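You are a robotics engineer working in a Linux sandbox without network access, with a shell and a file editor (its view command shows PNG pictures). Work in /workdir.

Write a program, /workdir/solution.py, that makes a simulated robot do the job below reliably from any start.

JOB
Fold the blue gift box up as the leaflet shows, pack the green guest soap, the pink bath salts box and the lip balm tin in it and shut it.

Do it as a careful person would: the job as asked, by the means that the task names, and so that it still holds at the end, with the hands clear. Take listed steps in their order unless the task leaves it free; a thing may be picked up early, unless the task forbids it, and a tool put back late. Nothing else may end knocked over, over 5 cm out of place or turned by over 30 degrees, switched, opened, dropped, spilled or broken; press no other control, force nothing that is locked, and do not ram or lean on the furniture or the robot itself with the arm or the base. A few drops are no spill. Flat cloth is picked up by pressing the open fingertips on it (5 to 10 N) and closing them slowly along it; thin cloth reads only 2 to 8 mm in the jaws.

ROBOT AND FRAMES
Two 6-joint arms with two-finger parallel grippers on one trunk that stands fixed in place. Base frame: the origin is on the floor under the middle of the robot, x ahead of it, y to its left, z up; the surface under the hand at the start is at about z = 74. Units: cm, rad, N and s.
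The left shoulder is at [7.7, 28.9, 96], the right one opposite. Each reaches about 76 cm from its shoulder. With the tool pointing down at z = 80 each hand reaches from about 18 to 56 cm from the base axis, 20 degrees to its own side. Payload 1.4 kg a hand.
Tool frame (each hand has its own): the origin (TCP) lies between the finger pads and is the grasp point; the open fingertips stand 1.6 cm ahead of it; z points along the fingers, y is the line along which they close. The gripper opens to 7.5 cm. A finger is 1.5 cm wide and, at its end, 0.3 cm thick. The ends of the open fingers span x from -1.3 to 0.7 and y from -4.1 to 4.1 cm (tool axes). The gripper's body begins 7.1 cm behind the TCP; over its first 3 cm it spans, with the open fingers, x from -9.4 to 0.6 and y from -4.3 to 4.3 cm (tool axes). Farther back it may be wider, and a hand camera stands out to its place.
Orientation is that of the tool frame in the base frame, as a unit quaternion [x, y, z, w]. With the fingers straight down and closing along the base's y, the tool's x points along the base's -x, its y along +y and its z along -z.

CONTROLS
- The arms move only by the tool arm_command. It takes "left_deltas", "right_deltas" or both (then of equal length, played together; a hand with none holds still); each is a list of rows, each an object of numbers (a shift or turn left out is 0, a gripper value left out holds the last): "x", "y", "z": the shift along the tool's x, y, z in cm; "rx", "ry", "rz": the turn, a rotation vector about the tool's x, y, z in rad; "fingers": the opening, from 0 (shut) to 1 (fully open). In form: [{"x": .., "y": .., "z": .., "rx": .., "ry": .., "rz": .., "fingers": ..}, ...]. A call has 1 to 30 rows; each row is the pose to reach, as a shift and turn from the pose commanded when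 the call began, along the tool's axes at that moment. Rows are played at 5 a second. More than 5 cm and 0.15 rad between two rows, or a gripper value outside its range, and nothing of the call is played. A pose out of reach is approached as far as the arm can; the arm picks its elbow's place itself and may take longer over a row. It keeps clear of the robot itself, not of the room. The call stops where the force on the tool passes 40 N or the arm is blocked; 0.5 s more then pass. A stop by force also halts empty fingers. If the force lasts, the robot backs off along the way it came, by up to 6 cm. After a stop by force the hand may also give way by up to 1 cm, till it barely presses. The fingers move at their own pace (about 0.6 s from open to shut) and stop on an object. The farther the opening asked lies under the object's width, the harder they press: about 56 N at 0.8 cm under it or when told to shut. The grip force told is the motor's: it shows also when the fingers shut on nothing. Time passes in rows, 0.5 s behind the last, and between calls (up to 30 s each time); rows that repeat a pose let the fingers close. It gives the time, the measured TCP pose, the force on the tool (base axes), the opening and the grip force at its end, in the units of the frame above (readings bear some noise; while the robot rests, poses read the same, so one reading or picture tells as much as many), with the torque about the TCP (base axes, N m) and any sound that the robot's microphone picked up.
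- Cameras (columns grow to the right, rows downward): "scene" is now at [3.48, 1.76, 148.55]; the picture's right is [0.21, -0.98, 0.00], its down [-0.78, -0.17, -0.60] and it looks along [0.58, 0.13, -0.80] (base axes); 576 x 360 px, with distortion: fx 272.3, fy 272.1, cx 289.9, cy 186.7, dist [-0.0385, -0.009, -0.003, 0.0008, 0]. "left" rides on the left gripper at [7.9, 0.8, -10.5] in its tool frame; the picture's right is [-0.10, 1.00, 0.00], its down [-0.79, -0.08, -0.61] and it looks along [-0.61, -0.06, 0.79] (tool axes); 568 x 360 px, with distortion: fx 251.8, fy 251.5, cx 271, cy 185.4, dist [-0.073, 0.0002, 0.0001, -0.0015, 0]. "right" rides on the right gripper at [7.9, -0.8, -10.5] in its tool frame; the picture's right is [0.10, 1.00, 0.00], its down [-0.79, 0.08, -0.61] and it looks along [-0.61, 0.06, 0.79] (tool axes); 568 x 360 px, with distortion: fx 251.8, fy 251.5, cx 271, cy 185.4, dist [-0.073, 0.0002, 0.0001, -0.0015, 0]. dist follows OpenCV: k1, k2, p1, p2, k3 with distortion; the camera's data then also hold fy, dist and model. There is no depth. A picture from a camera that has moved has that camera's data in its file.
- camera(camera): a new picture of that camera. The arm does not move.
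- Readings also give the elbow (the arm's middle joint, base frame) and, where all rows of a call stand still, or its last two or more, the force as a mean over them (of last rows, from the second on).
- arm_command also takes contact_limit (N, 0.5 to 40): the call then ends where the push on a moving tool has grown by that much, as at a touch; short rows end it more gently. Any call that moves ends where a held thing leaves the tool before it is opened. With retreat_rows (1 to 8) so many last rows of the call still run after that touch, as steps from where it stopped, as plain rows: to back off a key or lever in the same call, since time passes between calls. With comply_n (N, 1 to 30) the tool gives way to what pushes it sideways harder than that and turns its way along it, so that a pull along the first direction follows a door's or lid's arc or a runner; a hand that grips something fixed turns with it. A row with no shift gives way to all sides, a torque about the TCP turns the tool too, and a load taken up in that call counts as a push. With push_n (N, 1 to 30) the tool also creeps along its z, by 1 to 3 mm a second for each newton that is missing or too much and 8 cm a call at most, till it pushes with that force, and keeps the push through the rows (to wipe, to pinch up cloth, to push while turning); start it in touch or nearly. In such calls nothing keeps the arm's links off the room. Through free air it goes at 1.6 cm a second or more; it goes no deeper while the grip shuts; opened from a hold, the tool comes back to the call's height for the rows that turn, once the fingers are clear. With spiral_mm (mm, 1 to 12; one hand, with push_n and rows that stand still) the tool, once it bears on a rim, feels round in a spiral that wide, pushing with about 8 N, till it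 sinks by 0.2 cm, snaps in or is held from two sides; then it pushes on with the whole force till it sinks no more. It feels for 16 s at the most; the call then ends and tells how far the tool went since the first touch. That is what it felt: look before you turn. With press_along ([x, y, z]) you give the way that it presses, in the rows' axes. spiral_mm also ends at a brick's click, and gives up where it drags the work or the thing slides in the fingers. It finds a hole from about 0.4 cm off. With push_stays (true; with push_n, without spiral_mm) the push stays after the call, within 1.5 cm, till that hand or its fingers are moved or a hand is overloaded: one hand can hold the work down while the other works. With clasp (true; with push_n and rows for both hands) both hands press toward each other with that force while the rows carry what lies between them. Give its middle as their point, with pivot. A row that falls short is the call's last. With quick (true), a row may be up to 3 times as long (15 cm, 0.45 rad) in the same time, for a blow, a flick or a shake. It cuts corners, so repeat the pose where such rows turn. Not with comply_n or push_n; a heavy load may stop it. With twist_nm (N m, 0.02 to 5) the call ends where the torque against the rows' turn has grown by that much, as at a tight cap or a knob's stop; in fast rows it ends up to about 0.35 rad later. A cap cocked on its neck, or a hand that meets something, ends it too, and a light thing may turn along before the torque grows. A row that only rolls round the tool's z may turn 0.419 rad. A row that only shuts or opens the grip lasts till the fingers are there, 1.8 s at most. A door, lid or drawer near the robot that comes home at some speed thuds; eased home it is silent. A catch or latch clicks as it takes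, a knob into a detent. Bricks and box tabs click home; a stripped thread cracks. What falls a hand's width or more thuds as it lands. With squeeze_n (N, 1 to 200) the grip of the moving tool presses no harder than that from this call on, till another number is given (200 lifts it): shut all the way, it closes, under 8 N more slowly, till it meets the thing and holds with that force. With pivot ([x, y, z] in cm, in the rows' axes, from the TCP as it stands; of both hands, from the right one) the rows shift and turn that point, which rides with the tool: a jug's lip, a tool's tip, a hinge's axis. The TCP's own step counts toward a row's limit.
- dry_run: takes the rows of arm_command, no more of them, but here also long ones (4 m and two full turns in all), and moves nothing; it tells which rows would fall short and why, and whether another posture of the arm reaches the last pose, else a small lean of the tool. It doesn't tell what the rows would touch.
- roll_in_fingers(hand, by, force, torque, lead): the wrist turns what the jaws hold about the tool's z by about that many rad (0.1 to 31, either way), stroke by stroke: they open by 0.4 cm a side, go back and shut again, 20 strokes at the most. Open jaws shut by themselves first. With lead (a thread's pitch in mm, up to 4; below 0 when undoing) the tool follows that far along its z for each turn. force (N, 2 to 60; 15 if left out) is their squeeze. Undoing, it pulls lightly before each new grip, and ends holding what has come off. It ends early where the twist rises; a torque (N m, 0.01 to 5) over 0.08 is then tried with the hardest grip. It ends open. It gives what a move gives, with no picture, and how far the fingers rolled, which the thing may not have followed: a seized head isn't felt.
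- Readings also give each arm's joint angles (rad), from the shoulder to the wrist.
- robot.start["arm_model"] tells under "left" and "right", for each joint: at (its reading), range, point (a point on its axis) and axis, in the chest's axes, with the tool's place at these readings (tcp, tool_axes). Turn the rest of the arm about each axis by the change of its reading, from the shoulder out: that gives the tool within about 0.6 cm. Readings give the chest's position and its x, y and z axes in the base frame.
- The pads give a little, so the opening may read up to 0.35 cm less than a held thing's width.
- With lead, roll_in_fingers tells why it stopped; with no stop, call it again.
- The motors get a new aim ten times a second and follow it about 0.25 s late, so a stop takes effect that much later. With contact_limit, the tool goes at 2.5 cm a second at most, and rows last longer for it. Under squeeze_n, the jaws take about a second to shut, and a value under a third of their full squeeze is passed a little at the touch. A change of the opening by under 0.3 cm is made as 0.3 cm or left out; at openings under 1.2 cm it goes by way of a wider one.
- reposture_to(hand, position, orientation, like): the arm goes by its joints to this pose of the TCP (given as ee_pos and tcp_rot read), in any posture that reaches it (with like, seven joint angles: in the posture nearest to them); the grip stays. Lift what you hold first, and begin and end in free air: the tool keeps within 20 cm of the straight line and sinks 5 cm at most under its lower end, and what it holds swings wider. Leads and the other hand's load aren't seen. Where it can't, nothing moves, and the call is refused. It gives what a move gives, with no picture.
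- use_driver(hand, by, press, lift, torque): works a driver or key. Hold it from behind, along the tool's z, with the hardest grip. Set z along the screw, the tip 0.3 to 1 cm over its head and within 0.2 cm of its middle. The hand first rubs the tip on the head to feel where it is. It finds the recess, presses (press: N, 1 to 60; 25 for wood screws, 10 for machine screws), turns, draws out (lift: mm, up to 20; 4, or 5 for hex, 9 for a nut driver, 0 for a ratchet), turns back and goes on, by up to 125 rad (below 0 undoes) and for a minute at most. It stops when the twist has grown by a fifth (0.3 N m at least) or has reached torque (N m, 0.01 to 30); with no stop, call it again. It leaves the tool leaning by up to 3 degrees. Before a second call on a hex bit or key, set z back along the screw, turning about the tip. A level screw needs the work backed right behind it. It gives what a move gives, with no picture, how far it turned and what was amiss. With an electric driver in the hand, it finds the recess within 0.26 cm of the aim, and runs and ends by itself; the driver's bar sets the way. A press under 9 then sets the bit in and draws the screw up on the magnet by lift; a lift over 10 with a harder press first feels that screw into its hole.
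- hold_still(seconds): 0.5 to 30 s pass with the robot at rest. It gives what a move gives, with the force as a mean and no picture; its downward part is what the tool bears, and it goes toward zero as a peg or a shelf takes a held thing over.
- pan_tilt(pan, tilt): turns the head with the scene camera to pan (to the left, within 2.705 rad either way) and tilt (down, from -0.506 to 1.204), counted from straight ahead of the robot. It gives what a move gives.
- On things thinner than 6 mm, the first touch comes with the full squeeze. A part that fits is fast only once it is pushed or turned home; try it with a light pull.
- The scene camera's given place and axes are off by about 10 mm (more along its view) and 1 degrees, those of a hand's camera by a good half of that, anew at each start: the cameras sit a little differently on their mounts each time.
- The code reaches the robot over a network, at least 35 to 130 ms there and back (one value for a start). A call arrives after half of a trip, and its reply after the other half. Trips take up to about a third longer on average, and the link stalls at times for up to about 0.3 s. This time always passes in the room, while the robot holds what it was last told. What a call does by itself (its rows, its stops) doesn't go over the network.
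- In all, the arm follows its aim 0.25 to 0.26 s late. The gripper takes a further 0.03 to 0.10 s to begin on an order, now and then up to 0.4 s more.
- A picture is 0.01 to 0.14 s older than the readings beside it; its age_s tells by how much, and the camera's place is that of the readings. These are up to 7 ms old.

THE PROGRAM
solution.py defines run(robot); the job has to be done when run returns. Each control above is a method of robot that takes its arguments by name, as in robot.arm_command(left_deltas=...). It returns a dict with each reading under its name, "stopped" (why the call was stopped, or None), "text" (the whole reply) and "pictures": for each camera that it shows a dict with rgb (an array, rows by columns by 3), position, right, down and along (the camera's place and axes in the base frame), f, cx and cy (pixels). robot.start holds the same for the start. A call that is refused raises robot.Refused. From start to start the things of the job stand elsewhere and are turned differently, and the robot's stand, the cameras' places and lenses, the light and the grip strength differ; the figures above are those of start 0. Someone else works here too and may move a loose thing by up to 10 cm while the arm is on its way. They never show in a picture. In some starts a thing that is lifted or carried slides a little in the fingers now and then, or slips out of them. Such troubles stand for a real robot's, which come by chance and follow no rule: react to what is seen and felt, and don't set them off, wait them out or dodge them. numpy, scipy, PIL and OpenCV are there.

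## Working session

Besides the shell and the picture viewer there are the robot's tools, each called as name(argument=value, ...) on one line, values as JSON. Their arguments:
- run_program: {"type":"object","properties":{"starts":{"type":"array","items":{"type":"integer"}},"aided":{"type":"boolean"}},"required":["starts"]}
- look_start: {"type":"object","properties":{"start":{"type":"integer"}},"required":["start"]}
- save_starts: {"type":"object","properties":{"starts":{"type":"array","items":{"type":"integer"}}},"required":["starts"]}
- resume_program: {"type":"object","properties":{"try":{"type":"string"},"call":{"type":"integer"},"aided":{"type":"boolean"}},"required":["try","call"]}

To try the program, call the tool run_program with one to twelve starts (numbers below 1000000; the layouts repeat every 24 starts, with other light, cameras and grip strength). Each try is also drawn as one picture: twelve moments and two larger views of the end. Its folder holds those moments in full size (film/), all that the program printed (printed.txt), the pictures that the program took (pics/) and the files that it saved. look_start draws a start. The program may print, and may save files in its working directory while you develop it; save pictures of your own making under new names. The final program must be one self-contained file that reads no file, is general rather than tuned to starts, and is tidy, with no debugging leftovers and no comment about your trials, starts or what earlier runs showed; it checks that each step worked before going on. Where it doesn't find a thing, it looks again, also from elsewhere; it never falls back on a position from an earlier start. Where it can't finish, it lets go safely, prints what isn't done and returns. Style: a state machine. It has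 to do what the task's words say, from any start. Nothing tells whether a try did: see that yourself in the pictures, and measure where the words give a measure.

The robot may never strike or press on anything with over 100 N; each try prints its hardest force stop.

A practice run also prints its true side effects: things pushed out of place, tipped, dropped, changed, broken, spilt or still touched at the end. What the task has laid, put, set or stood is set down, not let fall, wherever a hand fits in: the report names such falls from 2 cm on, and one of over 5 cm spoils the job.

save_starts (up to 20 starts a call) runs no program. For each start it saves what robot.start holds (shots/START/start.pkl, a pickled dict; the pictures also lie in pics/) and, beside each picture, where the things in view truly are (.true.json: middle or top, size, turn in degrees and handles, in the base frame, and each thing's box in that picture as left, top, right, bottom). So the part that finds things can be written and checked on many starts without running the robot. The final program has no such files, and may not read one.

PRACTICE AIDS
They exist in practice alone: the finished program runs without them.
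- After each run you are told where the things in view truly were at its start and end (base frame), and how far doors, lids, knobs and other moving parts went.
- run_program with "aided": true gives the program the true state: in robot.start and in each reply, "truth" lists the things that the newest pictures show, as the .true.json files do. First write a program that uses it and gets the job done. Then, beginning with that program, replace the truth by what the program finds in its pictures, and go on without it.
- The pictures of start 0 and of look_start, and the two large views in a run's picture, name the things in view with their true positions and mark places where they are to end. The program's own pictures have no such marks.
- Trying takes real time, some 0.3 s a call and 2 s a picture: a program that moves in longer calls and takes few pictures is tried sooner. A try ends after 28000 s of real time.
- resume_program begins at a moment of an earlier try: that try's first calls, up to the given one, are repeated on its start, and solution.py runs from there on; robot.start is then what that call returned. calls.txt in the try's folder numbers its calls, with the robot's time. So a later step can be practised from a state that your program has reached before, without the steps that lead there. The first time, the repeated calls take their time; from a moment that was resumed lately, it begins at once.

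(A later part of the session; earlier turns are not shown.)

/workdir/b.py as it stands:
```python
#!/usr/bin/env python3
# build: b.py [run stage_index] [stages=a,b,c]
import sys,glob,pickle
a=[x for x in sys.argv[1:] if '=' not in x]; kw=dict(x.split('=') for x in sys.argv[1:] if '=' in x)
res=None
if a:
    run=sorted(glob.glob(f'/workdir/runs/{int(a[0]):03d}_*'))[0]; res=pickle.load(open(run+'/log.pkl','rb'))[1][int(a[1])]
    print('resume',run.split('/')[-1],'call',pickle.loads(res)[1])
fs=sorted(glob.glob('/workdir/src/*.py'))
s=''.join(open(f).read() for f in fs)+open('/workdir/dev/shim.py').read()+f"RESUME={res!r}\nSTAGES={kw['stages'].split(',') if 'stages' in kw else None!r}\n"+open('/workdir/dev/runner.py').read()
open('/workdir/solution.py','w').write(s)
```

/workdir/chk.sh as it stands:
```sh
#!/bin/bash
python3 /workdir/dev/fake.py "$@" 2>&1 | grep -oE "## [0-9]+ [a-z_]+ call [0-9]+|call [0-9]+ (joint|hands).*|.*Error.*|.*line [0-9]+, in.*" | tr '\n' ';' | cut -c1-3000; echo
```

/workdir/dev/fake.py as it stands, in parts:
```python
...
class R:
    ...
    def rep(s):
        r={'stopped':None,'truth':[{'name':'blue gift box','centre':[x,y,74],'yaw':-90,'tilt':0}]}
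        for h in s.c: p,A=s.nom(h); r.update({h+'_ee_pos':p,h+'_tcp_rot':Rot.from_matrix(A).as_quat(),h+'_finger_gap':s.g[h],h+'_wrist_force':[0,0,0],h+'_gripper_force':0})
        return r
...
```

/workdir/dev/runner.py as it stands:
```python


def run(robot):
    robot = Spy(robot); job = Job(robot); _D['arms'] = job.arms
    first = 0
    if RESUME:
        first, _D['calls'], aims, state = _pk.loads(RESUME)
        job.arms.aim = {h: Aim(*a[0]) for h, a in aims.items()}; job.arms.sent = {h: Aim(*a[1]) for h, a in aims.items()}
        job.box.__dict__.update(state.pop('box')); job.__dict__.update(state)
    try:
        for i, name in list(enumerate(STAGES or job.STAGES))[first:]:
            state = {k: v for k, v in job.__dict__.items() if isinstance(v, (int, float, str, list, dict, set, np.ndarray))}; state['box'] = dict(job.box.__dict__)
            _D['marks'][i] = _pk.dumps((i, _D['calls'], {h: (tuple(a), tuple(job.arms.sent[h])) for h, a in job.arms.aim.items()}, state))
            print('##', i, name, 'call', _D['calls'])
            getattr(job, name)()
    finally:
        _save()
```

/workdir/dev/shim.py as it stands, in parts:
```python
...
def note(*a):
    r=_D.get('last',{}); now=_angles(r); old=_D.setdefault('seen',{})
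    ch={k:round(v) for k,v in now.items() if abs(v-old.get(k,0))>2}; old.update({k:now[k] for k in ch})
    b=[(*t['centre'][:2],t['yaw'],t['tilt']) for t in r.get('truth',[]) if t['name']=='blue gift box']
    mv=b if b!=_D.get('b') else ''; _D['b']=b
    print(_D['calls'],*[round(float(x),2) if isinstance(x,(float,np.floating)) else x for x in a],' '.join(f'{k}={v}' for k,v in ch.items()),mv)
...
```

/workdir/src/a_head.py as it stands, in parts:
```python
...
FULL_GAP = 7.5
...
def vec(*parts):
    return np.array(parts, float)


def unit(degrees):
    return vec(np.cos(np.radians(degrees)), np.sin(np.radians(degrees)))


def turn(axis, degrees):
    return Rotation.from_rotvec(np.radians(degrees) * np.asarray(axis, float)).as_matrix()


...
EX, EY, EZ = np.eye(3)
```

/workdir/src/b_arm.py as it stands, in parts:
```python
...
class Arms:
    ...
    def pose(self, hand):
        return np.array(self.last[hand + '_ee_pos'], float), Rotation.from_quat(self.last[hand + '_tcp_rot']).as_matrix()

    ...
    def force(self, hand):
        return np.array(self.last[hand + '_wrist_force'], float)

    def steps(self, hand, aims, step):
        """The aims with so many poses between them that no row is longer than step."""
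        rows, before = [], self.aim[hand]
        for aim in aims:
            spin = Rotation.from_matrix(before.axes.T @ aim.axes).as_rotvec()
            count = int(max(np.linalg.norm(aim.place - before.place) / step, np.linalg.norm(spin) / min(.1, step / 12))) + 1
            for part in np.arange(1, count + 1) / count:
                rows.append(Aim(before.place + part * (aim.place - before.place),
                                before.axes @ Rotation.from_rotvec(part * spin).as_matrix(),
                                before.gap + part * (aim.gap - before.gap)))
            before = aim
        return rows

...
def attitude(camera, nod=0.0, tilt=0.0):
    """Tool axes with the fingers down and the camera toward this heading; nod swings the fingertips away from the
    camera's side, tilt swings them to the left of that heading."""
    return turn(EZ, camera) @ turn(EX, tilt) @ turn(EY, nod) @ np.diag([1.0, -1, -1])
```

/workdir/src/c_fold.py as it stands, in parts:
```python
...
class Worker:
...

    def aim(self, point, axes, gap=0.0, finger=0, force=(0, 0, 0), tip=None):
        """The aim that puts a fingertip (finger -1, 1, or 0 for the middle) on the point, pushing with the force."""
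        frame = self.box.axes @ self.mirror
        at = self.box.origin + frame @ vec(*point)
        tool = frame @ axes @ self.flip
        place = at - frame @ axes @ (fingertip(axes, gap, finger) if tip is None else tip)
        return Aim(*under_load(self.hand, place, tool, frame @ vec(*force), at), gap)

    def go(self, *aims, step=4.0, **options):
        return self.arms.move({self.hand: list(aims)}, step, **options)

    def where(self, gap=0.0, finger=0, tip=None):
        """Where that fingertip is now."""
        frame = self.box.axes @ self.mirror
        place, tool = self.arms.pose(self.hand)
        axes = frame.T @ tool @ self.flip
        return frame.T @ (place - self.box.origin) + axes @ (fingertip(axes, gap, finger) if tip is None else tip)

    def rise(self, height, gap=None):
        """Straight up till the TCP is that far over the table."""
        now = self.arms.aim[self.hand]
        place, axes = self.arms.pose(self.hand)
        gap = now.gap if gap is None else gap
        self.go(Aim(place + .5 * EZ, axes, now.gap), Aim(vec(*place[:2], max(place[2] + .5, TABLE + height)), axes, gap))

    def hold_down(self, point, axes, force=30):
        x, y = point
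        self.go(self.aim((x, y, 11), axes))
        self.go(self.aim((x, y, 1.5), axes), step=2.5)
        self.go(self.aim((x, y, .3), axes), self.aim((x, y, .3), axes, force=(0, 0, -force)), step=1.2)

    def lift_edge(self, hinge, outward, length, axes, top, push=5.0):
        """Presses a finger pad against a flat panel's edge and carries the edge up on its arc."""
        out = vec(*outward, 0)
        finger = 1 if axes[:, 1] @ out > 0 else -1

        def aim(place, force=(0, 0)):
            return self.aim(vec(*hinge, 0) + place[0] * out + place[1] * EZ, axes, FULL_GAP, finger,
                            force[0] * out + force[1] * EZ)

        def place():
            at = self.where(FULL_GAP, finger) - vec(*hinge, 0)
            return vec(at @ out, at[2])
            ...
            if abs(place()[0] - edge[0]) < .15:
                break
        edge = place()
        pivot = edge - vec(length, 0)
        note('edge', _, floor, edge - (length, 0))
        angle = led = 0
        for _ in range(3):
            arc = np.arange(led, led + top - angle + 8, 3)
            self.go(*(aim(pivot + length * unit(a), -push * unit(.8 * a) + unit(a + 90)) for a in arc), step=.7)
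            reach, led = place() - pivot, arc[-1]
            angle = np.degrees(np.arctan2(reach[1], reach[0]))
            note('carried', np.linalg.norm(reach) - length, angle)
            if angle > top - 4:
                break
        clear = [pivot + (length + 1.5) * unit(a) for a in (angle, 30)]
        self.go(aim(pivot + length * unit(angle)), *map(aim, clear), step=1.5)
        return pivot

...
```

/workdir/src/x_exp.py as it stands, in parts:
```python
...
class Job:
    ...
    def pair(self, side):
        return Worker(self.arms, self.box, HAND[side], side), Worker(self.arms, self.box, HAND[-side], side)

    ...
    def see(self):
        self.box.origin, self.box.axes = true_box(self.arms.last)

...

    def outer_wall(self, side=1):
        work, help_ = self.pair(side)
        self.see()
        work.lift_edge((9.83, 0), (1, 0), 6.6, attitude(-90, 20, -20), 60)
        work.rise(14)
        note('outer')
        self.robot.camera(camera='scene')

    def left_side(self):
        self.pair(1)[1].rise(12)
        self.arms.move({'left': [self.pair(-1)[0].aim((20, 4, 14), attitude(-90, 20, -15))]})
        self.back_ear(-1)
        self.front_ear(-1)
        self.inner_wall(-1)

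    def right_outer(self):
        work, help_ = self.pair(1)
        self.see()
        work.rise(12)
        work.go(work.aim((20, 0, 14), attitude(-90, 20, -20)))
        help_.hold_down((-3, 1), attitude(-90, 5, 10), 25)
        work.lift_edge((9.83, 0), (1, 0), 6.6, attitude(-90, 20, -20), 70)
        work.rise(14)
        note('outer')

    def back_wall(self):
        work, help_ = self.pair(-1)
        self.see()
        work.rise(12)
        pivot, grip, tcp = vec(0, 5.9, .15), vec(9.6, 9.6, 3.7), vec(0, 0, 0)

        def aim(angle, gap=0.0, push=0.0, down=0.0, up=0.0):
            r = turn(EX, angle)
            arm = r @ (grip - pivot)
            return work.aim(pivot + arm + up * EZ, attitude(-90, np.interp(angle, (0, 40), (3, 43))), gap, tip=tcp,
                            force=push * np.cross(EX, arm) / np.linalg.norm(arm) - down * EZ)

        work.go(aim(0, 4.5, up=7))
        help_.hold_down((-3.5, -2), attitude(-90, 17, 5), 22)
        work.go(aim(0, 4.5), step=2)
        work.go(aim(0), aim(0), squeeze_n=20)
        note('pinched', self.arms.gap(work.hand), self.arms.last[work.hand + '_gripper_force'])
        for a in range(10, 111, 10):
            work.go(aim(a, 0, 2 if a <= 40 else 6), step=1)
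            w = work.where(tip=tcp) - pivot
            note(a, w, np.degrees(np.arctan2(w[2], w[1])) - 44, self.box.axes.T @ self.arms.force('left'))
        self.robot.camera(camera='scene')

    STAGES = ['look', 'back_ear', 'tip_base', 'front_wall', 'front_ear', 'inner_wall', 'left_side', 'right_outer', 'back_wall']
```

resume_program(try="039_start9", call=63, aided=true)

```text
start 9: the program ran to its end; ended at 342 s after 72 calls; force stops 0; side effects: gift box is still touched; gift box left back ear is still touched; picture: runs/040_start9/film.png
truly, at the start (base frame, cm): blue gift box middle [39.8, 12.2, 74.1], turned -88.0 degrees; green guest soap middle [39.4, -25.8, 75.4], turned 126.0 degrees; blue gift box inside top [40.2, 12.2, 74.3], turned -88.0 degrees; pink bath salts box middle [45.7, -21.2, 75.4], turned 126.0 degrees; lip balm tin middle [51.9, -16.6, 75.3], turned 126.0 degrees; blue gift box front wall middle [30.8, 11.8, 74.1], turned to 0.0 degrees (shut 90.0, open 0.0); blue gift box right inner wall middle [40.6, -7.7, 74.1], turned to 0.0 degrees (shut 90.0, open 0.0); wooden gift tray middle [45.7, -21.2, 74.5], turned 126.0 degrees; blue gift box right front ear middle [31.4, -0.3, 74.1], turned to -0.0 degrees (shut 90.0, open 0.0); blue gift box left front ear middle [30.4, 23.9, 74.1], turned to -0.0 degrees (shut 90.0, open 0.0); blue gift box right wall top middle [40.5, -4.3, 74.1], turned to 0.0 degrees (shut 90.0, open 0.0); blue gift box right outer wall middle [40.3, -0.8, 74.1], turned to -0.0 degrees (shut 90.0, open 0.0); blue gift box left outer wall middle [39.2, 25.2, 74.1], turned to -0.0 degrees (shut 90.0, open 0.0); blue gift box back wall middle [48.8, 12.6, 74.1], turned to -0.0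 degrees (shut 90.0, open 0.0); blue gift box left wall top middle [39.1, 28.7, 74.1], turned to 0.0 degrees (shut 90.0, open 0.0); blue gift box right back ear middle [49.2, 0.5, 74.1], turned to 0.0 degrees (shut 90.0, open 0.0)
truly, at the end (base frame, cm): blue gift box middle [38.6, 13.3, 74.1], turned -81.0 degrees; green guest soap middle [39.4, -25.8, 75.4], turned 126.0 degrees; blue gift box inside top [39.0, 13.4, 74.3], turned -81.0 degrees; pink bath salts box middle [45.7, -21.2, 75.4], turned 126.0 degrees; lip balm tin middle [51.9, -16.6, 75.3], turned 126.0 degrees; blue gift box left back ear middle [43.3, 23.6, 78.1], turned to 91.4 degrees (shut 90.0, open 0.0); blue gift box front wall middle [32.2, 12.4, 77.2], turned to 80.4 degrees (shut 90.0, open 0.0); blue gift box right front ear middle [36.2, 3.0, 77.6], turned to 81.3 degrees (shut 90.0, open 0.0); blue gift box left outer wall middle [36.6, 26.2, 74.2], turned to 0.1 degrees (shut 90.0, open 0.0); blue gift box left inner wall middle [36.3, 28.7, 77.9], turned to 6.9 degrees (shut 90.0, open 0.0); blue gift box left lid wing middle [51.3, 26.4, 82.7], turned to 0.3 degrees (shut 90.0, open 0.0); blue gift box right outer wall middle [40.4, 1.1, 76.1], turned to 37.1 degrees (shut 90.0, open 0.0); blue gift box back wall middle [46.6, 14.6, 76.4], turned to 44.8 degrees (shut 90.0, open 0.0); blue gift box left front ear middle [33.3, 22.4, 77.6], turned to 83.7 degrees (shut 90.0, open 0.0); blue gift box left wall top middle [36.2, 29.3, 74.5], turned to 93.9 degrees (shut 90.0, open 0.0); blue gift box right inner wall middle [40.4, 1.3, 80.7], turned to 4.2 degrees (shut 90.0, open 0.0)
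truly, parts that move: blue gift box front wall turns from 90 (shut) to 0 (open) degrees: 0 at the start, 0 to 89.6 on the way, 80.4 at the end; blue gift box right inner wall turns from 90 (shut) to 0 (open) degrees: 0 at the start, 0 to 16.9 on the way, 4.2 at the end; blue gift box right front ear turns from 90 (shut) to 0 (open) degrees: -0 at the start, -7.9 to 137.1 on the way, 81.3 at the end; blue gift box left front ear turns from 90 (shut) to 0 (open) degrees: -0 at the start, -7.9 to 141.2 on the way, 83.7 at the end; blue gift box right wall top turns from 90 (shut) to 0 (open) degrees: 0 at the start, 0 to 156.3 on the way, 93.5 at the end; blue gift box right outer wall turns from 90 (shut) to 0 (open) degrees: -0 at the start, -0 to 84 on the way, 37.1 at the end; blue gift box left outer wall turns from 90 (shut) to 0 (open) degrees: -0 at the start, -0 to 0.2 on the way, 0.1 at the end; blue gift box back wall turns from 90 (shut) to 0 (open) degrees: -0 at the start, -0 to 44.8 on the way, 44.8 at the end
## 6 left_side call 63
73 edge 0 -0.16 [-0.45 -0.04] Rfe=81 Rbe=86 front=84 Rin=5 [(40.1, 12.7, -90.0, 0)]
74 carried 0.05 44.16 Lbe=45 Rtop=94 
79 swept 153.98 4.0 Lbe=158 
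81 back ear Lbe=94 
84 ear pinched [12.78 -4.52  4.71] 0.22 Lfe=33 front=81 [(40.0, 12.7, -90.0, 0)]
86 ear held [-3.07  1.66  4.76] Lfe=141 
90 front ear Lfe=84 front=86 
95 edge 0 -0.03 [-0.5  -0.02]  
96 carried 0.17 59.98 Lin=19 Ltop=40 
101 swept 165.7 3.81 Lin=14 Ltop=156 Lfe=105 
103 inner Lin=7 Ltop=94 Lfe=84 
## 7 right_outer call 103
113 edge 0 -0.23 [-0.22 -0.07] Rfe=94 front=82 
114 carried -0.28 79.08 Rtop=84 Rout=84 
116 outer Rtop=94 Rfe=81 Rout=37 
## 8 back_wall call 116
123 pinched 0.29 16.2 Lbe=92 
124 10 [9.48 2.97 3.71] 7.32 [-0.1  4.1 -1.7] back=10 
125 20 [9.47 2.27 4.03] 16.61 [ 0.1  3.9 -2.2] back=20 
126 30 [9.6  1.3  4.26] 29.03 [ 0.3  4.7 -5.4] back=30 [(39.9, 12.8, -89.0, 0)]
127 40 [9.89 0.22 4.31] 43.08 [-0.1  3.7 -4.2] back=39 [(39.7, 12.9, -88.0, 0)]
128 50 [10.41 -1.02  4.23] 59.56 [-2.5  5.  -3.2]  [(39.1, 13.2, -84.0, 0)]
129 60 [10.61 -1.59  4.21] 66.69 [-1.8  5.3 -1.5]  [(38.9, 13.3, -83.0, 0)]
130 70 [10.75 -2.    4.23] 71.31 [-1.6  5.5 -3.9]  [(38.7, 13.3, -82.0, 0)]
131 80 [10.83 -2.37  4.21] 75.38 [-2.7  5.6 -5. ] back=42 [(38.6, 13.3, -81.0, 0)]
132 90 [10.8  -2.53  4.15] 77.37 [-2.6  5.   1.1]  
133 100 [10.79 -2.62  4.07] 78.77 [-3.6  3.2  6.8] back=44 
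134 110 [10.75 -2.64  4.02] 79.29 [-3.3 -1.3 10.5]
```

```bash
cd /workdir; python3 - <<'E'
s=open('src/x_exp.py').read()
i=s.index("    def back_wall(self):")
s=s[:i]+'''    def back_wall(self):
        work, help_ = self.pair(-1)
        self.see()
        work.rise(12)
        self.pair(1)[0].rise(12)
        pivot, grip, tcp = vec(0, 5.9, .15), vec(9.6, 4.0, 3.1), vec(0, 0, 0)

        def aim(angle, lag, gap=0.0, up=0.0, down=0.0):
            return work.aim(pivot + turn(EX, angle) @ grip + up * EZ, attitude(-90, angle - lag), gap, tip=tcp, force=-down * EZ)

        def raised(lag):
            z = self.box.axes.T @ self.arms.pose(work.hand)[1][:, 2]
            return np.degrees(np.arctan2(z[1], -z[2])) + lag

        work.go(aim(0, 4, 4.5, 7))
        help_.hold_down((-3.5, -2), attitude(-90, 17, 5), 22)
        for start, lag, top in ((0, 4, 58), (32, 38, 85), (48, 46, 100)):
            work.go(aim(start, lag, 4, 3.5))
            work.go(aim(start, lag, 4), step=2)
            work.go(aim(start, lag), aim(start, lag), squeeze_n=200)
            note('pinched', self.arms.gap(work.hand), raised(lag))
            work.go(*(aim(a, lag) for a in np.linspace(start, top, 12)), step=1.5)
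            note('raised', raised(lag), self.box.axes.T @ self.arms.force('left'))
            if top > 90:
                break
            self.arms.last = self.robot.hold_still(seconds=10)
            work.go(*(aim(a, lag) for a in np.linspace(top, .57 * top, 6)), step=1.5)
            work.go(aim(.57 * top, lag, 4))
            note('let go')
        top = raised(lag)
        work.go(aim(top - 6, lag), step=1)
        note('back', raised(lag))
        work.go(aim(top - 6, lag, down=15), step=1)
        note('pressed', raised(lag), self.box.axes.T @ self.arms.force('left'))
        help_.rise(14)
        note('held')
        self.robot.camera(camera='scene')

    def roll(self, side=1):
        work, help_ = self.pair(side)
        self.see()
        nod = 25
        work.go(work.aim((15, 0, 16), attitude(-90, nod, -20)))
        pivot, angle = work.lift_edge((9.83, 0), (1, 0), 6.6, attitude(-90, nod, -20), 42, keep=True)
        finger = 1 if attitude(-90)[0, 1] > 0 else -1

        def aim(x, z, tilt, gap, force=(0, 0)):
            return work.aim((9.83 + pivot[0] + x, 0, pivot[1] + z), attitude(-90, nod, -tilt), gap, finger, (force[0], 0, force[1]))

        for a in (55, 70, 80, 90):
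            r = np.interp(a, (45, 70, 90), (6.5, 5.5, 4))
            work.go(aim(*(r * unit(a) + .15 * unit(a - 90)), np.interp(a, (45, 90), (20, 32)), 7.5, 3 * unit(a + 90)), step=.7)
            note('wall', a, work.where(7.5, finger))
        self.robot.camera(camera='scene')
        for tilt, gap, z, down in ((32, 5.5, 4, 0), (15, 5.3, 3.8, 3), (0, 4, 3.4, 3), (0, 2.5, 2.8, 2), (0, 1.3, 2.5, 0)):
            work.go(aim(.15, z, tilt, gap, (-2, -down)), step=.7)
            note('press', tilt, gap, work.where(gap, finger), self.arms.gap(work.hand))
        work.go(aim(-.3, 2.5, 0, 0), aim(-.3, 2.5, 0, 0))
        note('pinch', self.arms.gap(work.hand), self.arms.last['text'][-300:])
        work.go(aim(1, 2.5, 0, 3))
        work.rise(14)
        note('rolled')
        self.robot.camera(camera='scene')

    STAGES = ['look', 'back_ear', 'tip_base', 'front_wall', 'front_ear', 'inner_wall', 'left_side', 'back_wall', 'roll']
'''
open('src/x_exp.py','w').write(s)
s=open('src/c_fold.py').read()
s=s.replace("top, push=5.0):","top, push=5.0, keep=False):").replace("""        clear = [pivot""","""        if keep:
            return pivot, angle
        clear = [pivot""")
open('src/c_fold.py','w').write(s)
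E
./b.py 40 7; ./chk.sh 40 12.7
```

```text
resume 040_start9 call 103
## 0 look call 0;## 1 back_ear call 5;## 2 tip_base call 21;call 29 hands 1.9 body body;call 30 hands 2.1 body body;## 3 front_wall call 34;## 4 front_ear call 43;## 5 inner_wall call 52;## 6 left_side call 65;## 7 back_wall call 105;## 8 roll call 133;  File "/workdir/dev/fake.py", line 40, in <module>;  File "/workdir/solution.py", line 529, in run;  File "/workdir/solution.py", line 476, in roll;KeyError: 'text';
```

```bash
cd /workdir; sed -i "s/r={'stopped':None,/r={'stopped':None,'text':'',/" dev/fake.py; ./chk.sh 40 12.7 | cut -c200-
```

```text
de call 65;## 7 back_wall call 105;## 8 roll call 133;
```

resume_program(try="040_start9", call=103, aided=true)

```text
start 9: the program crashed; ended at 292 s after 2 calls; force stops 0; side effects: gift box is still touched; picture: runs/041_start9/film.png
truly, at the start (base frame, cm): blue gift box middle [39.8, 12.2, 74.1], turned -88.0 degrees; green guest soap middle [39.4, -25.8, 75.4], turned 126.0 degrees; blue gift box inside top [40.2, 12.2, 74.3], turned -88.0 degrees; pink bath salts box middle [45.7, -21.2, 75.4], turned 126.0 degrees; lip balm tin middle [51.9, -16.6, 75.3], turned 126.0 degrees; blue gift box front wall middle [30.8, 11.8, 74.1], turned to 0.0 degrees (shut 90.0, open 0.0); blue gift box right inner wall middle [40.6, -7.7, 74.1], turned to 0.0 degrees (shut 90.0, open 0.0); wooden gift tray middle [45.7, -21.2, 74.5], turned 126.0 degrees; blue gift box right front ear middle [31.4, -0.3, 74.1], turned to -0.0 degrees (shut 90.0, open 0.0); blue gift box left front ear middle [30.4, 23.9, 74.1], turned to -0.0 degrees (shut 90.0, open 0.0); blue gift box right wall top middle [40.5, -4.3, 74.1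], turned to 0.0 degrees (shut 90.0, open 0.0); blue gift box right outer wall middle [40.3, -0.8, 74.1], turned to -0.0 degrees (shut 90.0, open 0.0); blue gift box left outer wall middle [39.2, 25.2, 74.1], turned to -0.0 degrees (shut 90.0, open 0.0); blue gift box back wall middle [48.8, 12.6, 74.1], turned to -0.0 degrees (shut 90.0, open 0.0); blue gift box left wall top middle [39.1, 28.7, 74.1], turned to 0.0 degrees (shut 90.0, open 0.0); blue gift box right back ear middle [49.2, 0.5, 74.1], turned to 0.0 degrees (shut 90.0, open 0.0)
truly, at the end (base frame, cm): blue gift box middle [40.0, 12.7, 74.1], turned -90.0 degrees; blue gift box inside top [40.4, 12.7, 74.3], turned -90.0 degrees; lip balm tin middle [51.9, -16.6, 75.3], turned 126.0 degrees; blue gift box right front ear middle [36.4, 2.8, 77.4], turned to 81.3 degrees (shut 90.0, open 0.0); blue gift box back wall middle [49.1, 12.8, 74.1], turned to 0.0 degrees (shut 90.0, open 0.0); blue gift box left inner wall middle [39.9, 28.2, 77.9], turned to 6.9 degrees (shut 90.0, open 0.0); blue gift box right back ear middle [49.0, 3.1, 76.8], turned to 85.6 degrees (shut 90.0, open 0.0); blue gift box front wall middle [33.8, 12.7, 77.3], turned to 83.9 degrees (shut 90.0, open 0.0); blue gift box right outer wall middle [40.1, -0.3, 74.2], turned to 0.3 degrees (shut 90.0, open 0.0); blue gift box left wall top middle [39.9, 28.8, 74.5], turned to 94.0 degrees (shut 90.0, open 0.0); blue gift box right inner wall middle [40.1, -2.9, 77.9], turned to 4.5 degrees (shut 90.0, open 0.0); blue gift box right wall top middle [40.1, -3.4, 74.5], turned to 93.7 degrees (shut 90.0, open 0.0); blue gift box left front ear middle [36.3, 22.5, 77.4], turned to 83.9 degrees (shut 90.0, open 0.0); blue gift box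 left outer wall middle [39.9, 25.7, 74.2], turned to 0.1 degrees (shut 90.0, open 0.0); blue gift box left back ear middle [48.9, 22.1, 76.8], turned to 94.0 degrees (shut 90.0, open 0.0); blue gift box lid middle [58.0, 12.8, 74.2], turned to -0.0 degrees (shut 90.0, open 0.0)
truly, parts that move: blue gift box front wall turns from 90 (shut) to 0 (open) degrees: 0 at the start, 0 to 89.6 on the way, 83.9 at the end; blue gift box right inner wall turns from 90 (shut) to 0 (open) degrees: 0 at the start, 0 to 4.6 on the way, 4.5 at the end; blue gift box right front ear turns from 90 (shut) to 0 (open) degrees: -0 at the start, -0 to 81.4 on the way, 81.3 at the end; blue gift box left front ear turns from 90 (shut) to 0 (open) degrees: -0 at the start, -7.8 to 141.2 on the way, 83.9 at the end; blue gift box right wall top turns from 90 (shut) to 0 (open) degrees: 0 at the start, 0 to 93.8 on the way, 93.7 at the end; blue gift box right outer wall turns from 90 (shut) to 0 (open) degrees: -0 at the start, -0 to 0.3 on the way, 0.3 at the end; blue gift box left outer wall turns from 90 (shut) to 0 (open) degrees: -0 at the start, -0 to 0.2 on the way, 0.1 at the end; blue gift box back wall turns from 90 (shut) to 0 (open) degrees: -0 at the start, -0 to -0 on the way, 0 at the end
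## 7 back_wall call 103
Traceback (most recent call last):
  File "solution.py", line 529, in run
    getattr(job, name)()
    ~~~~~~~~~~~~~~~~~~^^
  File "solution.py", line 422, in back_wall
    self.pair(1)[0].rise(12)
    ~~~~~~~~~~~~~~~~~~~~^^^^
  File "solution.py", line 216, in rise
    self.go(Aim(place + .5 * EZ, axes, now.gap), Aim(vec(*place[:2], max(place[2] + .5, TABLE + height)), axes, gap))
    ~~~~~~~^^^^^^^^^^^^^^^^^^^^^^^^^^^^^^^^^^^^^^^^^^^^^^^^^^^^^^^^^^^^^^^^^^^^^^^^^^^^^^^^^^^^^^^^^^^^^^^^^^^^^^^^^^
  File "solution.py", line 202, in go
    return self.arms.move({self.hand: list(aims)}, step, **options)
           ~~~~~~~~~~~~~~^^^^^^^^^^^^^^^^^^^^^^^^^^^^^^^^^^^^^^^^^^
  File "solution.py", line 150, in move
    self.last = self.robot.arm_command(**deltas, **options)
                ~~~~~~~~~~~~~~~~~~~~~~^^^^^^^^^^^^^^^^^^^^^
  File "solution.py", line 502, in f
    r=getattr(s._r,n)(**k); _D['calls']+=1; _D['last']=r
Refused: row 1 steps farther than a row can; nothing moved
```

```bash
cd /workdir; sed -i 's/np.linalg.norm(aim.place - before.place) \/ step, np.linalg.norm(spin) \/ min(.1, step \/ 12)/np.linalg.norm(aim.place - before.place) \/ min(3.3, step), np.linalg.norm(spin) \/ min(.09, step \/ 12)/' src/b_arm.py; ./b.py 40 7
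```

```text
resume 040_start9 call 103
```

resume_program(try="040_start9", call=103, aided=true)

```text
start 9: the program ran to its end; ended at 388 s after 49 calls; force stops 0; side effects: gift box left back ear is still touched; picture: runs/042_start9/film.png
truly, at the start (base frame, cm): blue gift box middle [39.8, 12.2, 74.1], turned -88.0 degrees; green guest soap middle [39.4, -25.8, 75.4], turned 126.0 degrees; blue gift box inside top [40.2, 12.2, 74.3], turned -88.0 degrees; pink bath salts box middle [45.7, -21.2, 75.4], turned 126.0 degrees; lip balm tin middle [51.9, -16.6, 75.3], turned 126.0 degrees; blue gift box front wall middle [30.8, 11.8, 74.1], turned to 0.0 degrees (shut 90.0, open 0.0); blue gift box right inner wall middle [40.6, -7.7, 74.1], turned to 0.0 degrees (shut 90.0, open 0.0); wooden gift tray middle [45.7, -21.2, 74.5], turned 126.0 degrees; blue gift box right front ear middle [31.4, -0.3, 74.1], turned to -0.0 degrees (shut 90.0, open 0.0); blue gift box left front ear middle [30.4, 23.9, 74.1], turned to -0.0 degrees (shut 90.0, open 0.0); blue gift box right wall top middle [40.5, -4.3, 74.1], turned to 0.0 degrees (shut 90.0, open 0.0); blue gift box right outer wall middle [40.3, -0.8, 74.1], turned to -0.0 degrees (shut 90.0, open 0.0); blue gift box left outer wall middle [39.2, 25.2, 74.1], turned to -0.0 degrees (shut 90.0, open 0.0); blue gift box back wall middle [48.8, 12.6, 74.1], turned to -0.0 degrees (shut 90.0, open 0.0); blue gift box left wall top middle [39.1, 28.7, 74.1], turned to 0.0 degrees (shut 90.0, open 0.0); blue gift box right back ear middle [49.2, 0.5, 74.1], turned to 0.0 degrees (shut 90.0, open 0.0)
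truly, at the end (base frame, cm): blue gift box middle [39.6, 13.2, 74.1], turned -89.0 degrees; green guest soap middle [39.4, -25.8, 75.4], turned 126.0 degrees; blue gift box inside top [40.0, 13.2, 74.3], turned -89.0 degrees; pink bath salts box middle [45.7, -21.2, 75.4], turned 126.0 degrees; lip balm tin middle [51.9, -16.6, 75.3], turned 126.0 degrees; blue gift box left back ear middle [42.9, 22.7, 77.3], turned to 90.9 degrees (shut 90.0, open 0.0); blue gift box left outer wall middle [39.4, 26.2, 74.2], turned to 0.1 degrees (shut 90.0, open 0.0); blue gift box left inner wall middle [39.3, 28.7, 77.9], turned to 6.8 degrees (shut 90.0, open 0.0); blue gift box left front ear middle [35.5, 22.9, 77.6], turned to 83.8 degrees (shut 90.0, open 0.0); blue gift box right lid wing middle [46.4, 2.3, 86.2], turned to 0.2 degrees (shut 90.0, open 0.0); blue gift box left wall top middle [39.3, 29.3, 74.5], turned to 93.9 degrees (shut 90.0, open 0.0); blue gift box left lid wing middle [46.0, 24.3, 86.2], turned to 0.3 degrees (shut 90.0, open 0.0); blue gift box back wall middle [45.7, 13.3, 77.3], turned to 86.7 degrees (shut 90.0, open 0.0); blue gift box lid middle [46.2, 13.3, 86.2], turned to -0.2 degrees (shut 90.0, open 0.0); blue gift box right front ear middle [35.7, 2.7, 77.6], turned to 70.2 degrees (shut 90.0, open 0.0); blue gift box right back ear middle [43.3, 3.0, 77.3], turned to 72.5 degrees (shut 90.0, open 0.0)
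truly, parts that move: blue gift box front wall turns from 90 (shut) to 0 (open) degrees: 0 at the start, 0 to 83.9 on the way, 78.6 at the end; blue gift box right inner wall turns from 90 (shut) to 0 (open) degrees: 0 at the start, 0 to 6.1 on the way, 4.4 at the end; blue gift box right front ear turns from 90 (shut) to 0 (open) degrees: -0 at the start, -0 to 97.1 on the way, 70.2 at the end; blue gift box left front ear turns from 90 (shut) to 0 (open) degrees: -0 at the start, -0 to 83.9 on the way, 83.8 at the end; blue gift box right wall top turns from 90 (shut) to 0 (open) degrees: 0 at the start, 0 to 101.4 on the way, 93.8 at the end; blue gift box right outer wall turns from 90 (shut) to 0 (open) degrees: -0 at the start, -0 to 2.4 on the way, 0.8 at the end; blue gift box left outer wall turns from 90 (shut) to 0 (open) degrees: -0 at the start, -0 to 0.1 on the way, 0.1 at the end; blue gift box back wall turns from 90 (shut) to 0 (open) degrees: -0 at the start, -0 to 92 on the way, 86.7 at the end
## 7 back_wall call 103
112 pinched 0.22 -0.36 Lbe=92 front=84 Rfe=81 Lin=7 Ltop=94 Rin=4 Lfe=84 Rbe=86 [(40.0, 12.7, -90.0, 0)]
113 raised 56.55 [-1.   3.4 -1.9] back=56 [(39.6, 13.0, -87.0, 0)]
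116 let go back=26 
119 pinched 0.22 31.93  [(39.6, 12.9, -88.0, 0)]
120 raised 84.91 [-1.3  3.  -3.9] Lbe=90 back=79 
123 let go back=40 
126 pinched 0.22 48.07  
127 raised 100.0 [-0.9  0.9  0.1] back=92 
128 back 93.79 back=86 
129 pressed 93.28 [-0.5 -1.1 14.8]  
130 held  
## 8 roll call 131
137 edge 0 -0.32 [-0.44  0.2 ] Rtop=101 Rfe=97 Rbe=88 [(39.6, 13.2, -89.0, 0)]
138 carried -0.94 67.56 Rfe=81 Rbe=86 Rout=2 
139 wall 55 [11.03  0.57  6.34]  
140 wall 70 [9.39 0.44 6.64]  
141 wall 80 [8.36 0.3  5.97]  
142 wall 90 [7.76 0.08 5.15] front=79 
144 press 32 5.5 [8.39 0.1  4.61] 5.54  
145 press 15 5.3 [ 8.88 -0.66  3.39] 5.22  
146 press 0 4 [ 8.5  -0.54  2.82] 3.92  
147 press 0 2.5 [ 8.27 -0.43  2.41] 2.52  
148 press 0 1.3 [8.03 0.23 3.02] 1.33  
149 pinch 0.0 les: [0.831, 0.803, 0.0, 1.508, 0.517, 1.876, 0.744]
right_elbow: [20.1, -14.48, 114.31]
right joints allow a turn about the tool's z of: [1.222, -2.793]
chest position: [-0.03, -0.03, 96.01]
chest axes: [[1.0, 0.0, 0.0002], [0.0, 1.0, 0.0001], [-0.0002, -0.0001, 1.0]]
head pan, tilt: [0.199, 1.101] Rtop=94 
151 rolled Rfe=70 Rbe=72
```

```bash
cd /workdir; python3 - <<'E'
s=open('src/c_fold.py').read()
s=s.replace("top, push=5.0, keep=False):","top, push=5.0, keep=False, gap=FULL_GAP):")
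s=s.replace('''        def aim(place, force=(0, 0)):
            return self.aim(vec(*hinge, 0) + place[0] * out + place[1] * EZ, axes, FULL_GAP, finger,
                            force[0] * out + force[1] * EZ)

        def place():
            at = self.where(FULL_GAP, finger) - vec(*hinge, 0)''','''        def aim(place, force=(0, 0), angle=0):
            return self.aim(vec(*hinge, 0) + place[0] * out + place[1] * EZ, axes, np.interp(angle, (0, 35), (gap, FULL_GAP)), finger,
                            force[0] * out + force[1] * EZ)

        def place():
            at = self.where(self.arms.aim[self.hand].gap, finger) - vec(*hinge, 0)''')
s=s.replace("-push * unit(.8 * a) + unit(a + 90)) for a in arc)","-push * unit(.8 * a) + unit(a + 90), a) for a in arc)")
s=s.replace("self.go(aim(pivot + length * unit(angle)), *map(aim, clear), step=1.5)","self.go(*(aim(p, angle=90) for p in [pivot + length * unit(angle)] + clear), step=1.5)")
open('src/c_fold.py','w').write(s)
s=open('src/x_exp.py').read()
s=s.replace("attitude(-90, nod, -20), 42, keep=True)","attitude(-90, nod, -20), 42, keep=True, gap=4.8)").replace(", self.arms.last['text'][-300:]","")
s=s.replace("((0, 4, 58), (32, 38, 85), (48, 46, 100))","((0, 4, 58), (26, 32, 85), (41, 45, 100))").replace(".57 * top",".5 * top")
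open('src/x_exp.py','w').write(s)
E
./b.py 42 8
```

```text
resume 042_start9 call 131
```

resume_program(try="042_start9", call=131, aided=true)

```text
start 9: the program ran to its end; ended at 388 s after 21 calls; force stops 0; side effects: gift box left back ear is still touched; picture: runs/043_start9/film.png
truly, at the start (base frame, cm): blue gift box middle [39.8, 12.2, 74.1], turned -88.0 degrees; green guest soap middle [39.4, -25.8, 75.4], turned 126.0 degrees; blue gift box inside top [40.2, 12.2, 74.3], turned -88.0 degrees; pink bath salts box middle [45.7, -21.2, 75.4], turned 126.0 degrees; lip balm tin middle [51.9, -16.6, 75.3], turned 126.0 degrees; blue gift box front wall middle [30.8, 11.8, 74.1], turned to 0.0 degrees (shut 90.0, open 0.0); blue gift box right inner wall middle [40.6, -7.7, 74.1], turned to 0.0 degrees (shut 90.0, open 0.0); wooden gift tray middle [45.7, -21.2, 74.5], turned 126.0 degrees; blue gift box right front ear middle [31.4, -0.3, 74.1], turned to -0.0 degrees (shut 90.0, open 0.0); blue gift box left front ear middle [30.4, 23.9, 74.1], turned to -0.0 degrees (shut 90.0, open 0.0); blue gift box right wall top middle [40.5, -4.3, 74.1], turned to 0.0 degrees (shut 90.0, open 0.0); blue gift box right outer wall middle [40.3, -0.8, 74.1], turned to -0.0 degrees (shut 90.0, open 0.0); blue gift box left outer wall middle [39.2, 25.2, 74.1], turned to -0.0 degrees (shut 90.0, open 0.0); blue gift box back wall middle [48.8, 12.6, 74.1], turned to -0.0 degrees (shut 90.0, open 0.0); blue gift box left wall top middle [39.1, 28.7, 74.1], turned to 0.0 degrees (shut 90.0, open 0.0); blue gift box right back ear middle [49.2, 0.5, 74.1], turned to 0.0 degrees (shut 90.0, open 0.0)
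truly, at the end (base frame, cm): blue gift box middle [39.5, 13.0, 74.1], turned -89.0 degrees; green guest soap middle [39.4, -25.8, 75.4], turned 126.0 degrees; blue gift box inside top [39.9, 13.0, 74.3], turned -89.0 degrees; pink bath salts box middle [45.7, -21.2, 75.4], turned 126.0 degrees; lip balm tin middle [51.9, -16.6, 75.3], turned 126.0 degrees; blue gift box left back ear middle [42.8, 22.5, 77.3], turned to 90.2 degrees (shut 90.0, open 0.0); blue gift box left outer wall middle [39.3, 26.0, 74.2], turned to 0.1 degrees (shut 90.0, open 0.0); blue gift box left inner wall middle [39.3, 28.5, 77.9], turned to 6.8 degrees (shut 90.0, open 0.0); blue gift box left front ear middle [35.6, 22.7, 77.5], turned to 83.8 degrees (shut 90.0, open 0.0); blue gift box right lid wing middle [46.3, 2.1, 86.2], turned to 0.2 degrees (shut 90.0, open 0.0); blue gift box left wall top middle [39.3, 29.1, 74.5], turned to 93.9 degrees (shut 90.0, open 0.0); blue gift box left lid wing middle [46.0, 24.1, 86.2], turned to 0.3 degrees (shut 90.0, open 0.0); blue gift box back wall middle [45.6, 13.1, 77.3], turned to 86.7 degrees (shut 90.0, open 0.0); blue gift box lid middle [46.2, 13.1, 86.2], turned to -0.2 degrees (shut 90.0, open 0.0); blue gift box right front ear middle [35.8, 2.4, 77.5], turned to 67.5 degrees (shut 90.0, open 0.0); blue gift box right back ear middle [43.3, 2.7, 77.3], turned to 71.6 degrees (shut 90.0, open 0.0)
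truly, parts that move: blue gift box front wall turns from 90 (shut) to 0 (open) degrees: 0 at the start, 0 to 83.9 on the way, 82.1 at the end; blue gift box right inner wall turns from 90 (shut) to 0 (open) degrees: 0 at the start, 0 to 6.2 on the way, 4.4 at the end; blue gift box right front ear turns from 90 (shut) to 0 (open) degrees: -0 at the start, -0 to 81.4 on the way, 67.5 at the end; blue gift box left front ear turns from 90 (shut) to 0 (open) degrees: -0 at the start, -0 to 83.9 on the way, 83.8 at the end; blue gift box right wall top turns from 90 (shut) to 0 (open) degrees: 0 at the start, 0 to 93.8 on the way, 93.8 at the end; blue gift box right outer wall turns from 90 (shut) to 0 (open) degrees: -0 at the start, -0 to 2.7 on the way, 0.9 at the end; blue gift box left outer wall turns from 90 (shut) to 0 (open) degrees: -0 at the start, -0 to 0.1 on the way, 0.1 at the end; blue gift box back wall turns from 90 (shut) to 0 (open) degrees: -0 at the start, -0 to 92 on the way, 86.7 at the end
## 8 roll call 131
137 edge 0 -0.32 [-0.2  -0.16] Lbe=90 Rin=3 Rtop=92 Rfe=81 Rbe=86 Lfe=84 Lin=7 Ltop=94 back=87 [(39.6, 12.9, -89.0, 0)]
138 carried -0.95 67.34 Rin=6 Rout=3 [(39.5, 13.0, -89.0, 0)]
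139 wall 55 [11.14  0.77  6.18]  
140 wall 70 [9.43 0.56 6.35]  
141 wall 80 [8.5  0.33 5.61] front=82 
142 wall 90 [7.88 0.05 4.73]  
144 press 32 5.5 [ 8.56 -0.12  4.26] 5.44  
145 press 15 5.3 [ 8.86 -0.65  3.06] 5.44 Rfe=78 
146 press 0 4 [ 8.6  -0.59  2.53] 3.96  
147 press 0 2.5 [ 8.61 -0.34  2.1 ] 2.45  
148 press 0 1.3 [8.13 0.16 2.63] 1.33  
149 pinch 0.0  
151 rolled Rfe=68 Rbe=72
```

```bash
cd /workdir; python3 - <<'E'
s=open('src/c_fold.py').read()
s=s.replace("top, push=5.0, keep=False, gap=FULL_GAP):","top, push=5.0):")
s=s.replace('''        def aim(place, force=(0, 0), angle=0):
            return self.aim(vec(*hinge, 0) + place[0] * out + place[1] * EZ, axes, np.interp(angle, (0, 35), (gap, FULL_GAP)), finger,
                            force[0] * out + force[1] * EZ)

        def place():
            at = self.where(self.arms.aim[self.hand].gap, finger) - vec(*hinge, 0)''','''        def aim(place, force=(0, 0)):
            return self.aim(vec(*hinge, 0) + place[0] * out + place[1] * EZ, axes, FULL_GAP, finger,
                            force[0] * out + force[1] * EZ)

        def place():
            at = self.where(FULL_GAP, finger) - vec(*hinge, 0)''')
s=s.replace("-push * unit(.8 * a) + unit(a + 90), a) for a in arc)","-push * unit(.8 * a) + unit(a + 90)) for a in arc)")
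s=s.replace("self.go(*(aim(p, angle=90) for p in [pivot + length * unit(angle)] + clear), step=1.5)","self.go(aim(pivot + length * unit(angle)), *map(aim, clear), step=1.5)")
s=s.replace("""        if keep:
            return pivot, angle
""","")
s=s.replace("force=(0, 0, 0), tip=None):","force=(0, 0, 0), tip=None, bearing=None):").replace("frame @ vec(*force), at), gap)","frame @ vec(*force), at if bearing is None else self.box.origin + frame @ vec(*bearing)), gap)")
open('src/c_fold.py','w').write(s)
s=open('src/x_exp.py').read()
i=s.index("    def outer_wall(self"); j=s.index("    def left_side")
s=s[:i]+'''    def outer_wall(self, side=1):
        work, help_ = self.pair(side)
        self.see()
        pivot, grip, tcp = vec(9.83, 0, .15), vec(5.9, 0, 4.6), vec(0, 0, 0)

        def aim(angle, gap=0.0, up=0.0):
            r = turn(EY, -angle)
            return work.aim(pivot + r @ grip + up * EZ, attitude(-90, 12, 5 + .65 * angle), gap, tip=tcp,
                            force=r @ EZ * min(angle / 5, 2))

        work.go(aim(0, 5, 6))
        work.go(aim(0, 5), step=2)
        work.go(aim(0), aim(0))
        note('hook pinched', self.arms.gap(work.hand))
        work.go(*(aim(a) for a in range(5, 46, 5)), step=1.2)
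        note('outer up', work.where(tip=tcp) - pivot)
        work.go(*(aim(a) for a in range(40, 19, -5)), step=1.2)
        work.go(aim(20, 4), aim(20, 4, 4))
        note('outer')

    def outers(self):
        self.outer_wall(-1)
        work, help_ = self.pair(1)
        help_.rise(13)
        work.rise(13)
        work.go(work.aim((16, 0, 14), attitude(-90, 12, 0)))
        help_.hold_down((-3, 2), attitude(-90, 0, 25), 25)
        self.outer_wall(1)

'''+s[j:]
i=s.index("    def right_outer(self"); j=s.index("    def back_wall")
s=s[:i]+s[j:]
s=s.replace("force=-down * EZ)","force=-down * EZ, bearing=(5, 2, 0))").replace("down=15","down=18")
i=s.index("        work.go(work.aim((15, 0, 16)"); j=s.index("        for tilt, gap, z, down in")
s=s[:i]+'''        finger = 1 if attitude(-90)[0, 1] > 0 else -1
        if side < 0:
            work.rise(15, 5)
            work.go(work.aim((17, 0, 14), attitude(-90, nod, -20), 5))
            help_.hold_down((-2, -2), attitude(-90, 17, 5), 22)

        def aim(x, z, tilt, gap, force=(0, 0)):
            return work.aim((9.83 + x, 0, z), attitude(-90, nod, -tilt), gap, finger, (force[0], 0, force[1]))

        def carry(a):
            tilt = np.interp(a, (45, 90), (20, 32))
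            below = np.interp(a, (20, 45, 90), (1.3, 1.3, 2.4))
            tip = 6.4 * unit(a) + .15 * unit(a - 90) + (0, .15) - below * unit(min(90 - tilt, a + 90) if a < 60 else a)
            return aim(*tip, tilt, 7.5, np.interp(a, (20, 60), (4.5, 3)) * unit(np.interp(a, (45, 90), (168, 180))))

        work.go(aim(7.5, 12, 20, 7.5))
        work.go(aim(7.5, 1, 20, 7.5), step=2)
        note('entered')
        work.go(aim(5.6, 1, 20, 7.5), carry(20), step=.7)
        note('touch', work.where(7.5, finger))
        for a in (35, 50, 65, 80, 90):
            work.go(*(carry(b) for b in (a - 10, a - 5, a)), step=.7)
            note('wall', a, work.where(7.5, finger))
        self.robot.camera(camera='scene')
'''+s[j:]
s=s.replace("'left_side', 'back_wall', 'roll']","'left_side', 'outers', 'back_wall', 'roll']")
open('src/x_exp.py','w').write(s)
E
./b.py 40 7;  ./chk.sh 40 12.7 | cut -c200-
```

```text
resume 040_start9 call 103
de call 65;## 7 outers call 105;call 109 hands 0.4 j6 j6;call 110 hands 1.5 j6 j6;call 121 joint -9.0 right None;call 122 joint -9.0 right None;## 8 back_wall call 123;## 9 roll call 151;
```

resume_program(try="040_start9", call=103, aided=true)

```text
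start 9: the program ran to its end; ended at 412 s after 64 calls; force stops 0; side effects: gift box left back ear is still touched; picture: runs/044_start9/film.png
truly, at the start (base frame, cm): blue gift box middle [39.8, 12.2, 74.1], turned -88.0 degrees; green guest soap middle [39.4, -25.8, 75.4], turned 126.0 degrees; blue gift box inside top [40.2, 12.2, 74.3], turned -88.0 degrees; pink bath salts box middle [45.7, -21.2, 75.4], turned 126.0 degrees; lip balm tin middle [51.9, -16.6, 75.3], turned 126.0 degrees; blue gift box front wall middle [30.8, 11.8, 74.1], turned to 0.0 degrees (shut 90.0, open 0.0); blue gift box right inner wall middle [40.6, -7.7, 74.1], turned to 0.0 degrees (shut 90.0, open 0.0); wooden gift tray middle [45.7, -21.2, 74.5], turned 126.0 degrees; blue gift box right front ear middle [31.4, -0.3, 74.1], turned to -0.0 degrees (shut 90.0, open 0.0); blue gift box left front ear middle [30.4, 23.9, 74.1], turned to -0.0 degrees (shut 90.0, open 0.0); blue gift box right wall top middle [40.5, -4.3, 74.1], turned to 0.0 degrees (shut 90.0, open 0.0); blue gift box right outer wall middle [40.3, -0.8, 74.1], turned to -0.0 degrees (shut 90.0, open 0.0); blue gift box left outer wall middle [39.2, 25.2, 74.1], turned to -0.0 degrees (shut 90.0, open 0.0); blue gift box back wall middle [48.8, 12.6, 74.1], turned to -0.0 degrees (shut 90.0, open 0.0); blue gift box left wall top middle [39.1, 28.7, 74.1], turned to 0.0 degrees (shut 90.0, open 0.0); blue gift box right back ear middle [49.2, 0.5, 74.1], turned to 0.0 degrees (shut 90.0, open 0.0)
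truly, at the end (base frame, cm): blue gift box middle [39.4, 13.1, 74.1], turned -87.0 degrees; green guest soap middle [39.4, -25.8, 75.4], turned 126.0 degrees; blue gift box inside top [39.8, 13.1, 74.3], turned -87.0 degrees; pink bath salts box middle [45.7, -21.2, 75.4], turned 126.0 degrees; lip balm tin middle [51.9, -16.6, 75.3], turned 126.0 degrees; blue gift box left back ear middle [42.2, 22.8, 77.3], turned to 89.2 degrees (shut 90.0, open 0.0); blue gift box left outer wall middle [38.6, 25.9, 75.1], turned to 16.8 degrees (shut 90.0, open 0.0); blue gift box left inner wall middle [38.5, 28.0, 79.6], turned to 4.2 degrees (shut 90.0, open 0.0); blue gift box left front ear middle [35.2, 22.6, 77.4], turned to 83.8 degrees (shut 90.0, open 0.0); blue gift box left wall top middle [38.5, 28.9, 76.3], turned to 83.8 degrees (shut 90.0, open 0.0); blue gift box left lid wing middle [45.3, 24.5, 86.2], turned to 0.0 degrees (shut 90.0, open 0.0); blue gift box right lid wing middle [46.6, 2.4, 86.2], turned to 0.2 degrees (shut 90.0, open 0.0); blue gift box lid middle [45.9, 13.5, 86.2], turned to -1.1 degrees (shut 90.0, open 0.0); blue gift box back wall middle [45.4, 13.4, 77.3], turned to 87.3 degrees (shut 90.0, open 0.0); blue gift box tuck flap middle [46.5, 13.5, 94.7], turned to -0.0 degrees (shut 90.0, open 0.0); blue gift box right back ear middle [43.3, 3.6, 77.3], turned to 85.9 degrees (shut 90.0, open 0.0)
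truly, parts that move: blue gift box front wall turns from 90 (shut) to 0 (open) degrees: 0 at the start, 0 to 84.7 on the way, 83.7 at the end; blue gift box right inner wall turns from 90 (shut) to 0 (open) degrees: 0 at the start, 0 to 7.9 on the way, 4.6 at the end; blue gift box right front ear turns from 90 (shut) to 0 (open) degrees: -0 at the start, -0 to 98.2 on the way, 81.4 at the end; blue gift box left front ear turns from 90 (shut) to 0 (open) degrees: -0 at the start, -0 to 83.9 on the way, 83.8 at the end; blue gift box right wall top turns from 90 (shut) to 0 (open) degrees: 0 at the start, 0 to 150.3 on the way, 94.1 at the end; blue gift box right outer wall turns from 90 (shut) to 0 (open) degrees: -0 at the start, -0 to 32.5 on the way, 10.7 at the end; blue gift box left outer wall turns from 90 (shut) to 0 (open) degrees: -0 at the start, -0 to 42.6 on the way, 16.8 at the end; blue gift box back wall turns from 90 (shut) to 0 (open) degrees: -0 at the start, -0 to 92.3 on the way, 87.3 at the end
## 7 outers call 103
106 hook pinched 0.22 Lin=5 Ltop=91 Lfe=84 Rfe=81 Rbe=86 front=84 Lbe=94 Rin=4 Rtop=94 [(40.0, 12.7, -90.0, 0)]
107   !! the left forearm leant on something, up  
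107 outer up [ 1.93 -0.11  7.86] Ltop=80 Lout=43 
108   !! the left forearm leant on something, up  
109 outer Ltop=84 Lout=17 
118 hook pinched 0.22 Rin=2 
119   !! right hand out of reach, approached as f row 7 (row 7: joint 4 at its end (1 is at the shoulder); short by 0.1 cm and 0.052 rad)
119 outer up [ 3.69 -0.02  7.56] Rtop=83 Rout=32 
120   !! right hand out of reach, approached as f row 1 (row 1: joint 4 at its end (1 is at the shoulder); short by 1.0 cm and 0.035 rad)
121 outer Rin=5 Rtop=94 Rout=12 
## 8 back_wall call 121
130 pinched 0.22 -0.13 Lbe=92 
131 raised 56.71 [-1.6  2.4 -4.3] back=56 [(39.6, 12.9, -87.0, 0)]
134 let go back=27 
137 pinched 0.22 25.58  [(39.6, 12.9, -88.0, 0)]
138 raised 84.46 [-1.7  2.9 -1.1] Lbe=89 back=85 
141 let go back=43 
144 pinched 0.22 40.78 back=41 
145 raised 100.02 [-1.1  5.1  0.9] back=92 Rout=4 
146 back 94.69 back=87 Rout=9 [(39.6, 13.0, -88.0, 0)]
147 pressed 92.88 [-1.6 -2.9 19. ]  [(39.3, 13.1, -86.0, 0)]
148   !! the right forearm leant on something, up 
148 held  
## 9 roll call 149
151 entered Rin=7 Rout=0 Rtop=136 [(39.3, 13.1, -87.0, 0)]
152 touch [12.01  0.96  1.97] Rbe=99 Rfe=98 Rout=5 Rtop=150 
153 wall 35 [10.54  1.2   3.72] Rbe=93 Rfe=93 Rout=10 Rtop=140 
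154 wall 50 [9.38 0.94 4.83] Rbe=87 Rfe=81 Rin=5 [(39.4, 13.1, -87.0, 0)]
155 wall 65 [8.09 0.77 5.34]  
156 wall 80 [7.04 0.85 5.72]  
157 wall 90 [6.48 0.58 5.24]  
159 press 32 5.5 [7.36 0.43 4.43] 5.51  
160 press 15 5.3 [ 7.55 -0.34  3.11] 5.51  
161 press 0 4 [ 6.99 -0.01  2.62] 4.0  
162 press 0 2.5 [7.   0.12 2.28] 2.45  
163 press 0 1.3 [6.72 0.77 2.95] 1.26  
164 pinch 0.0 Rtop=94 
166 rolled
```

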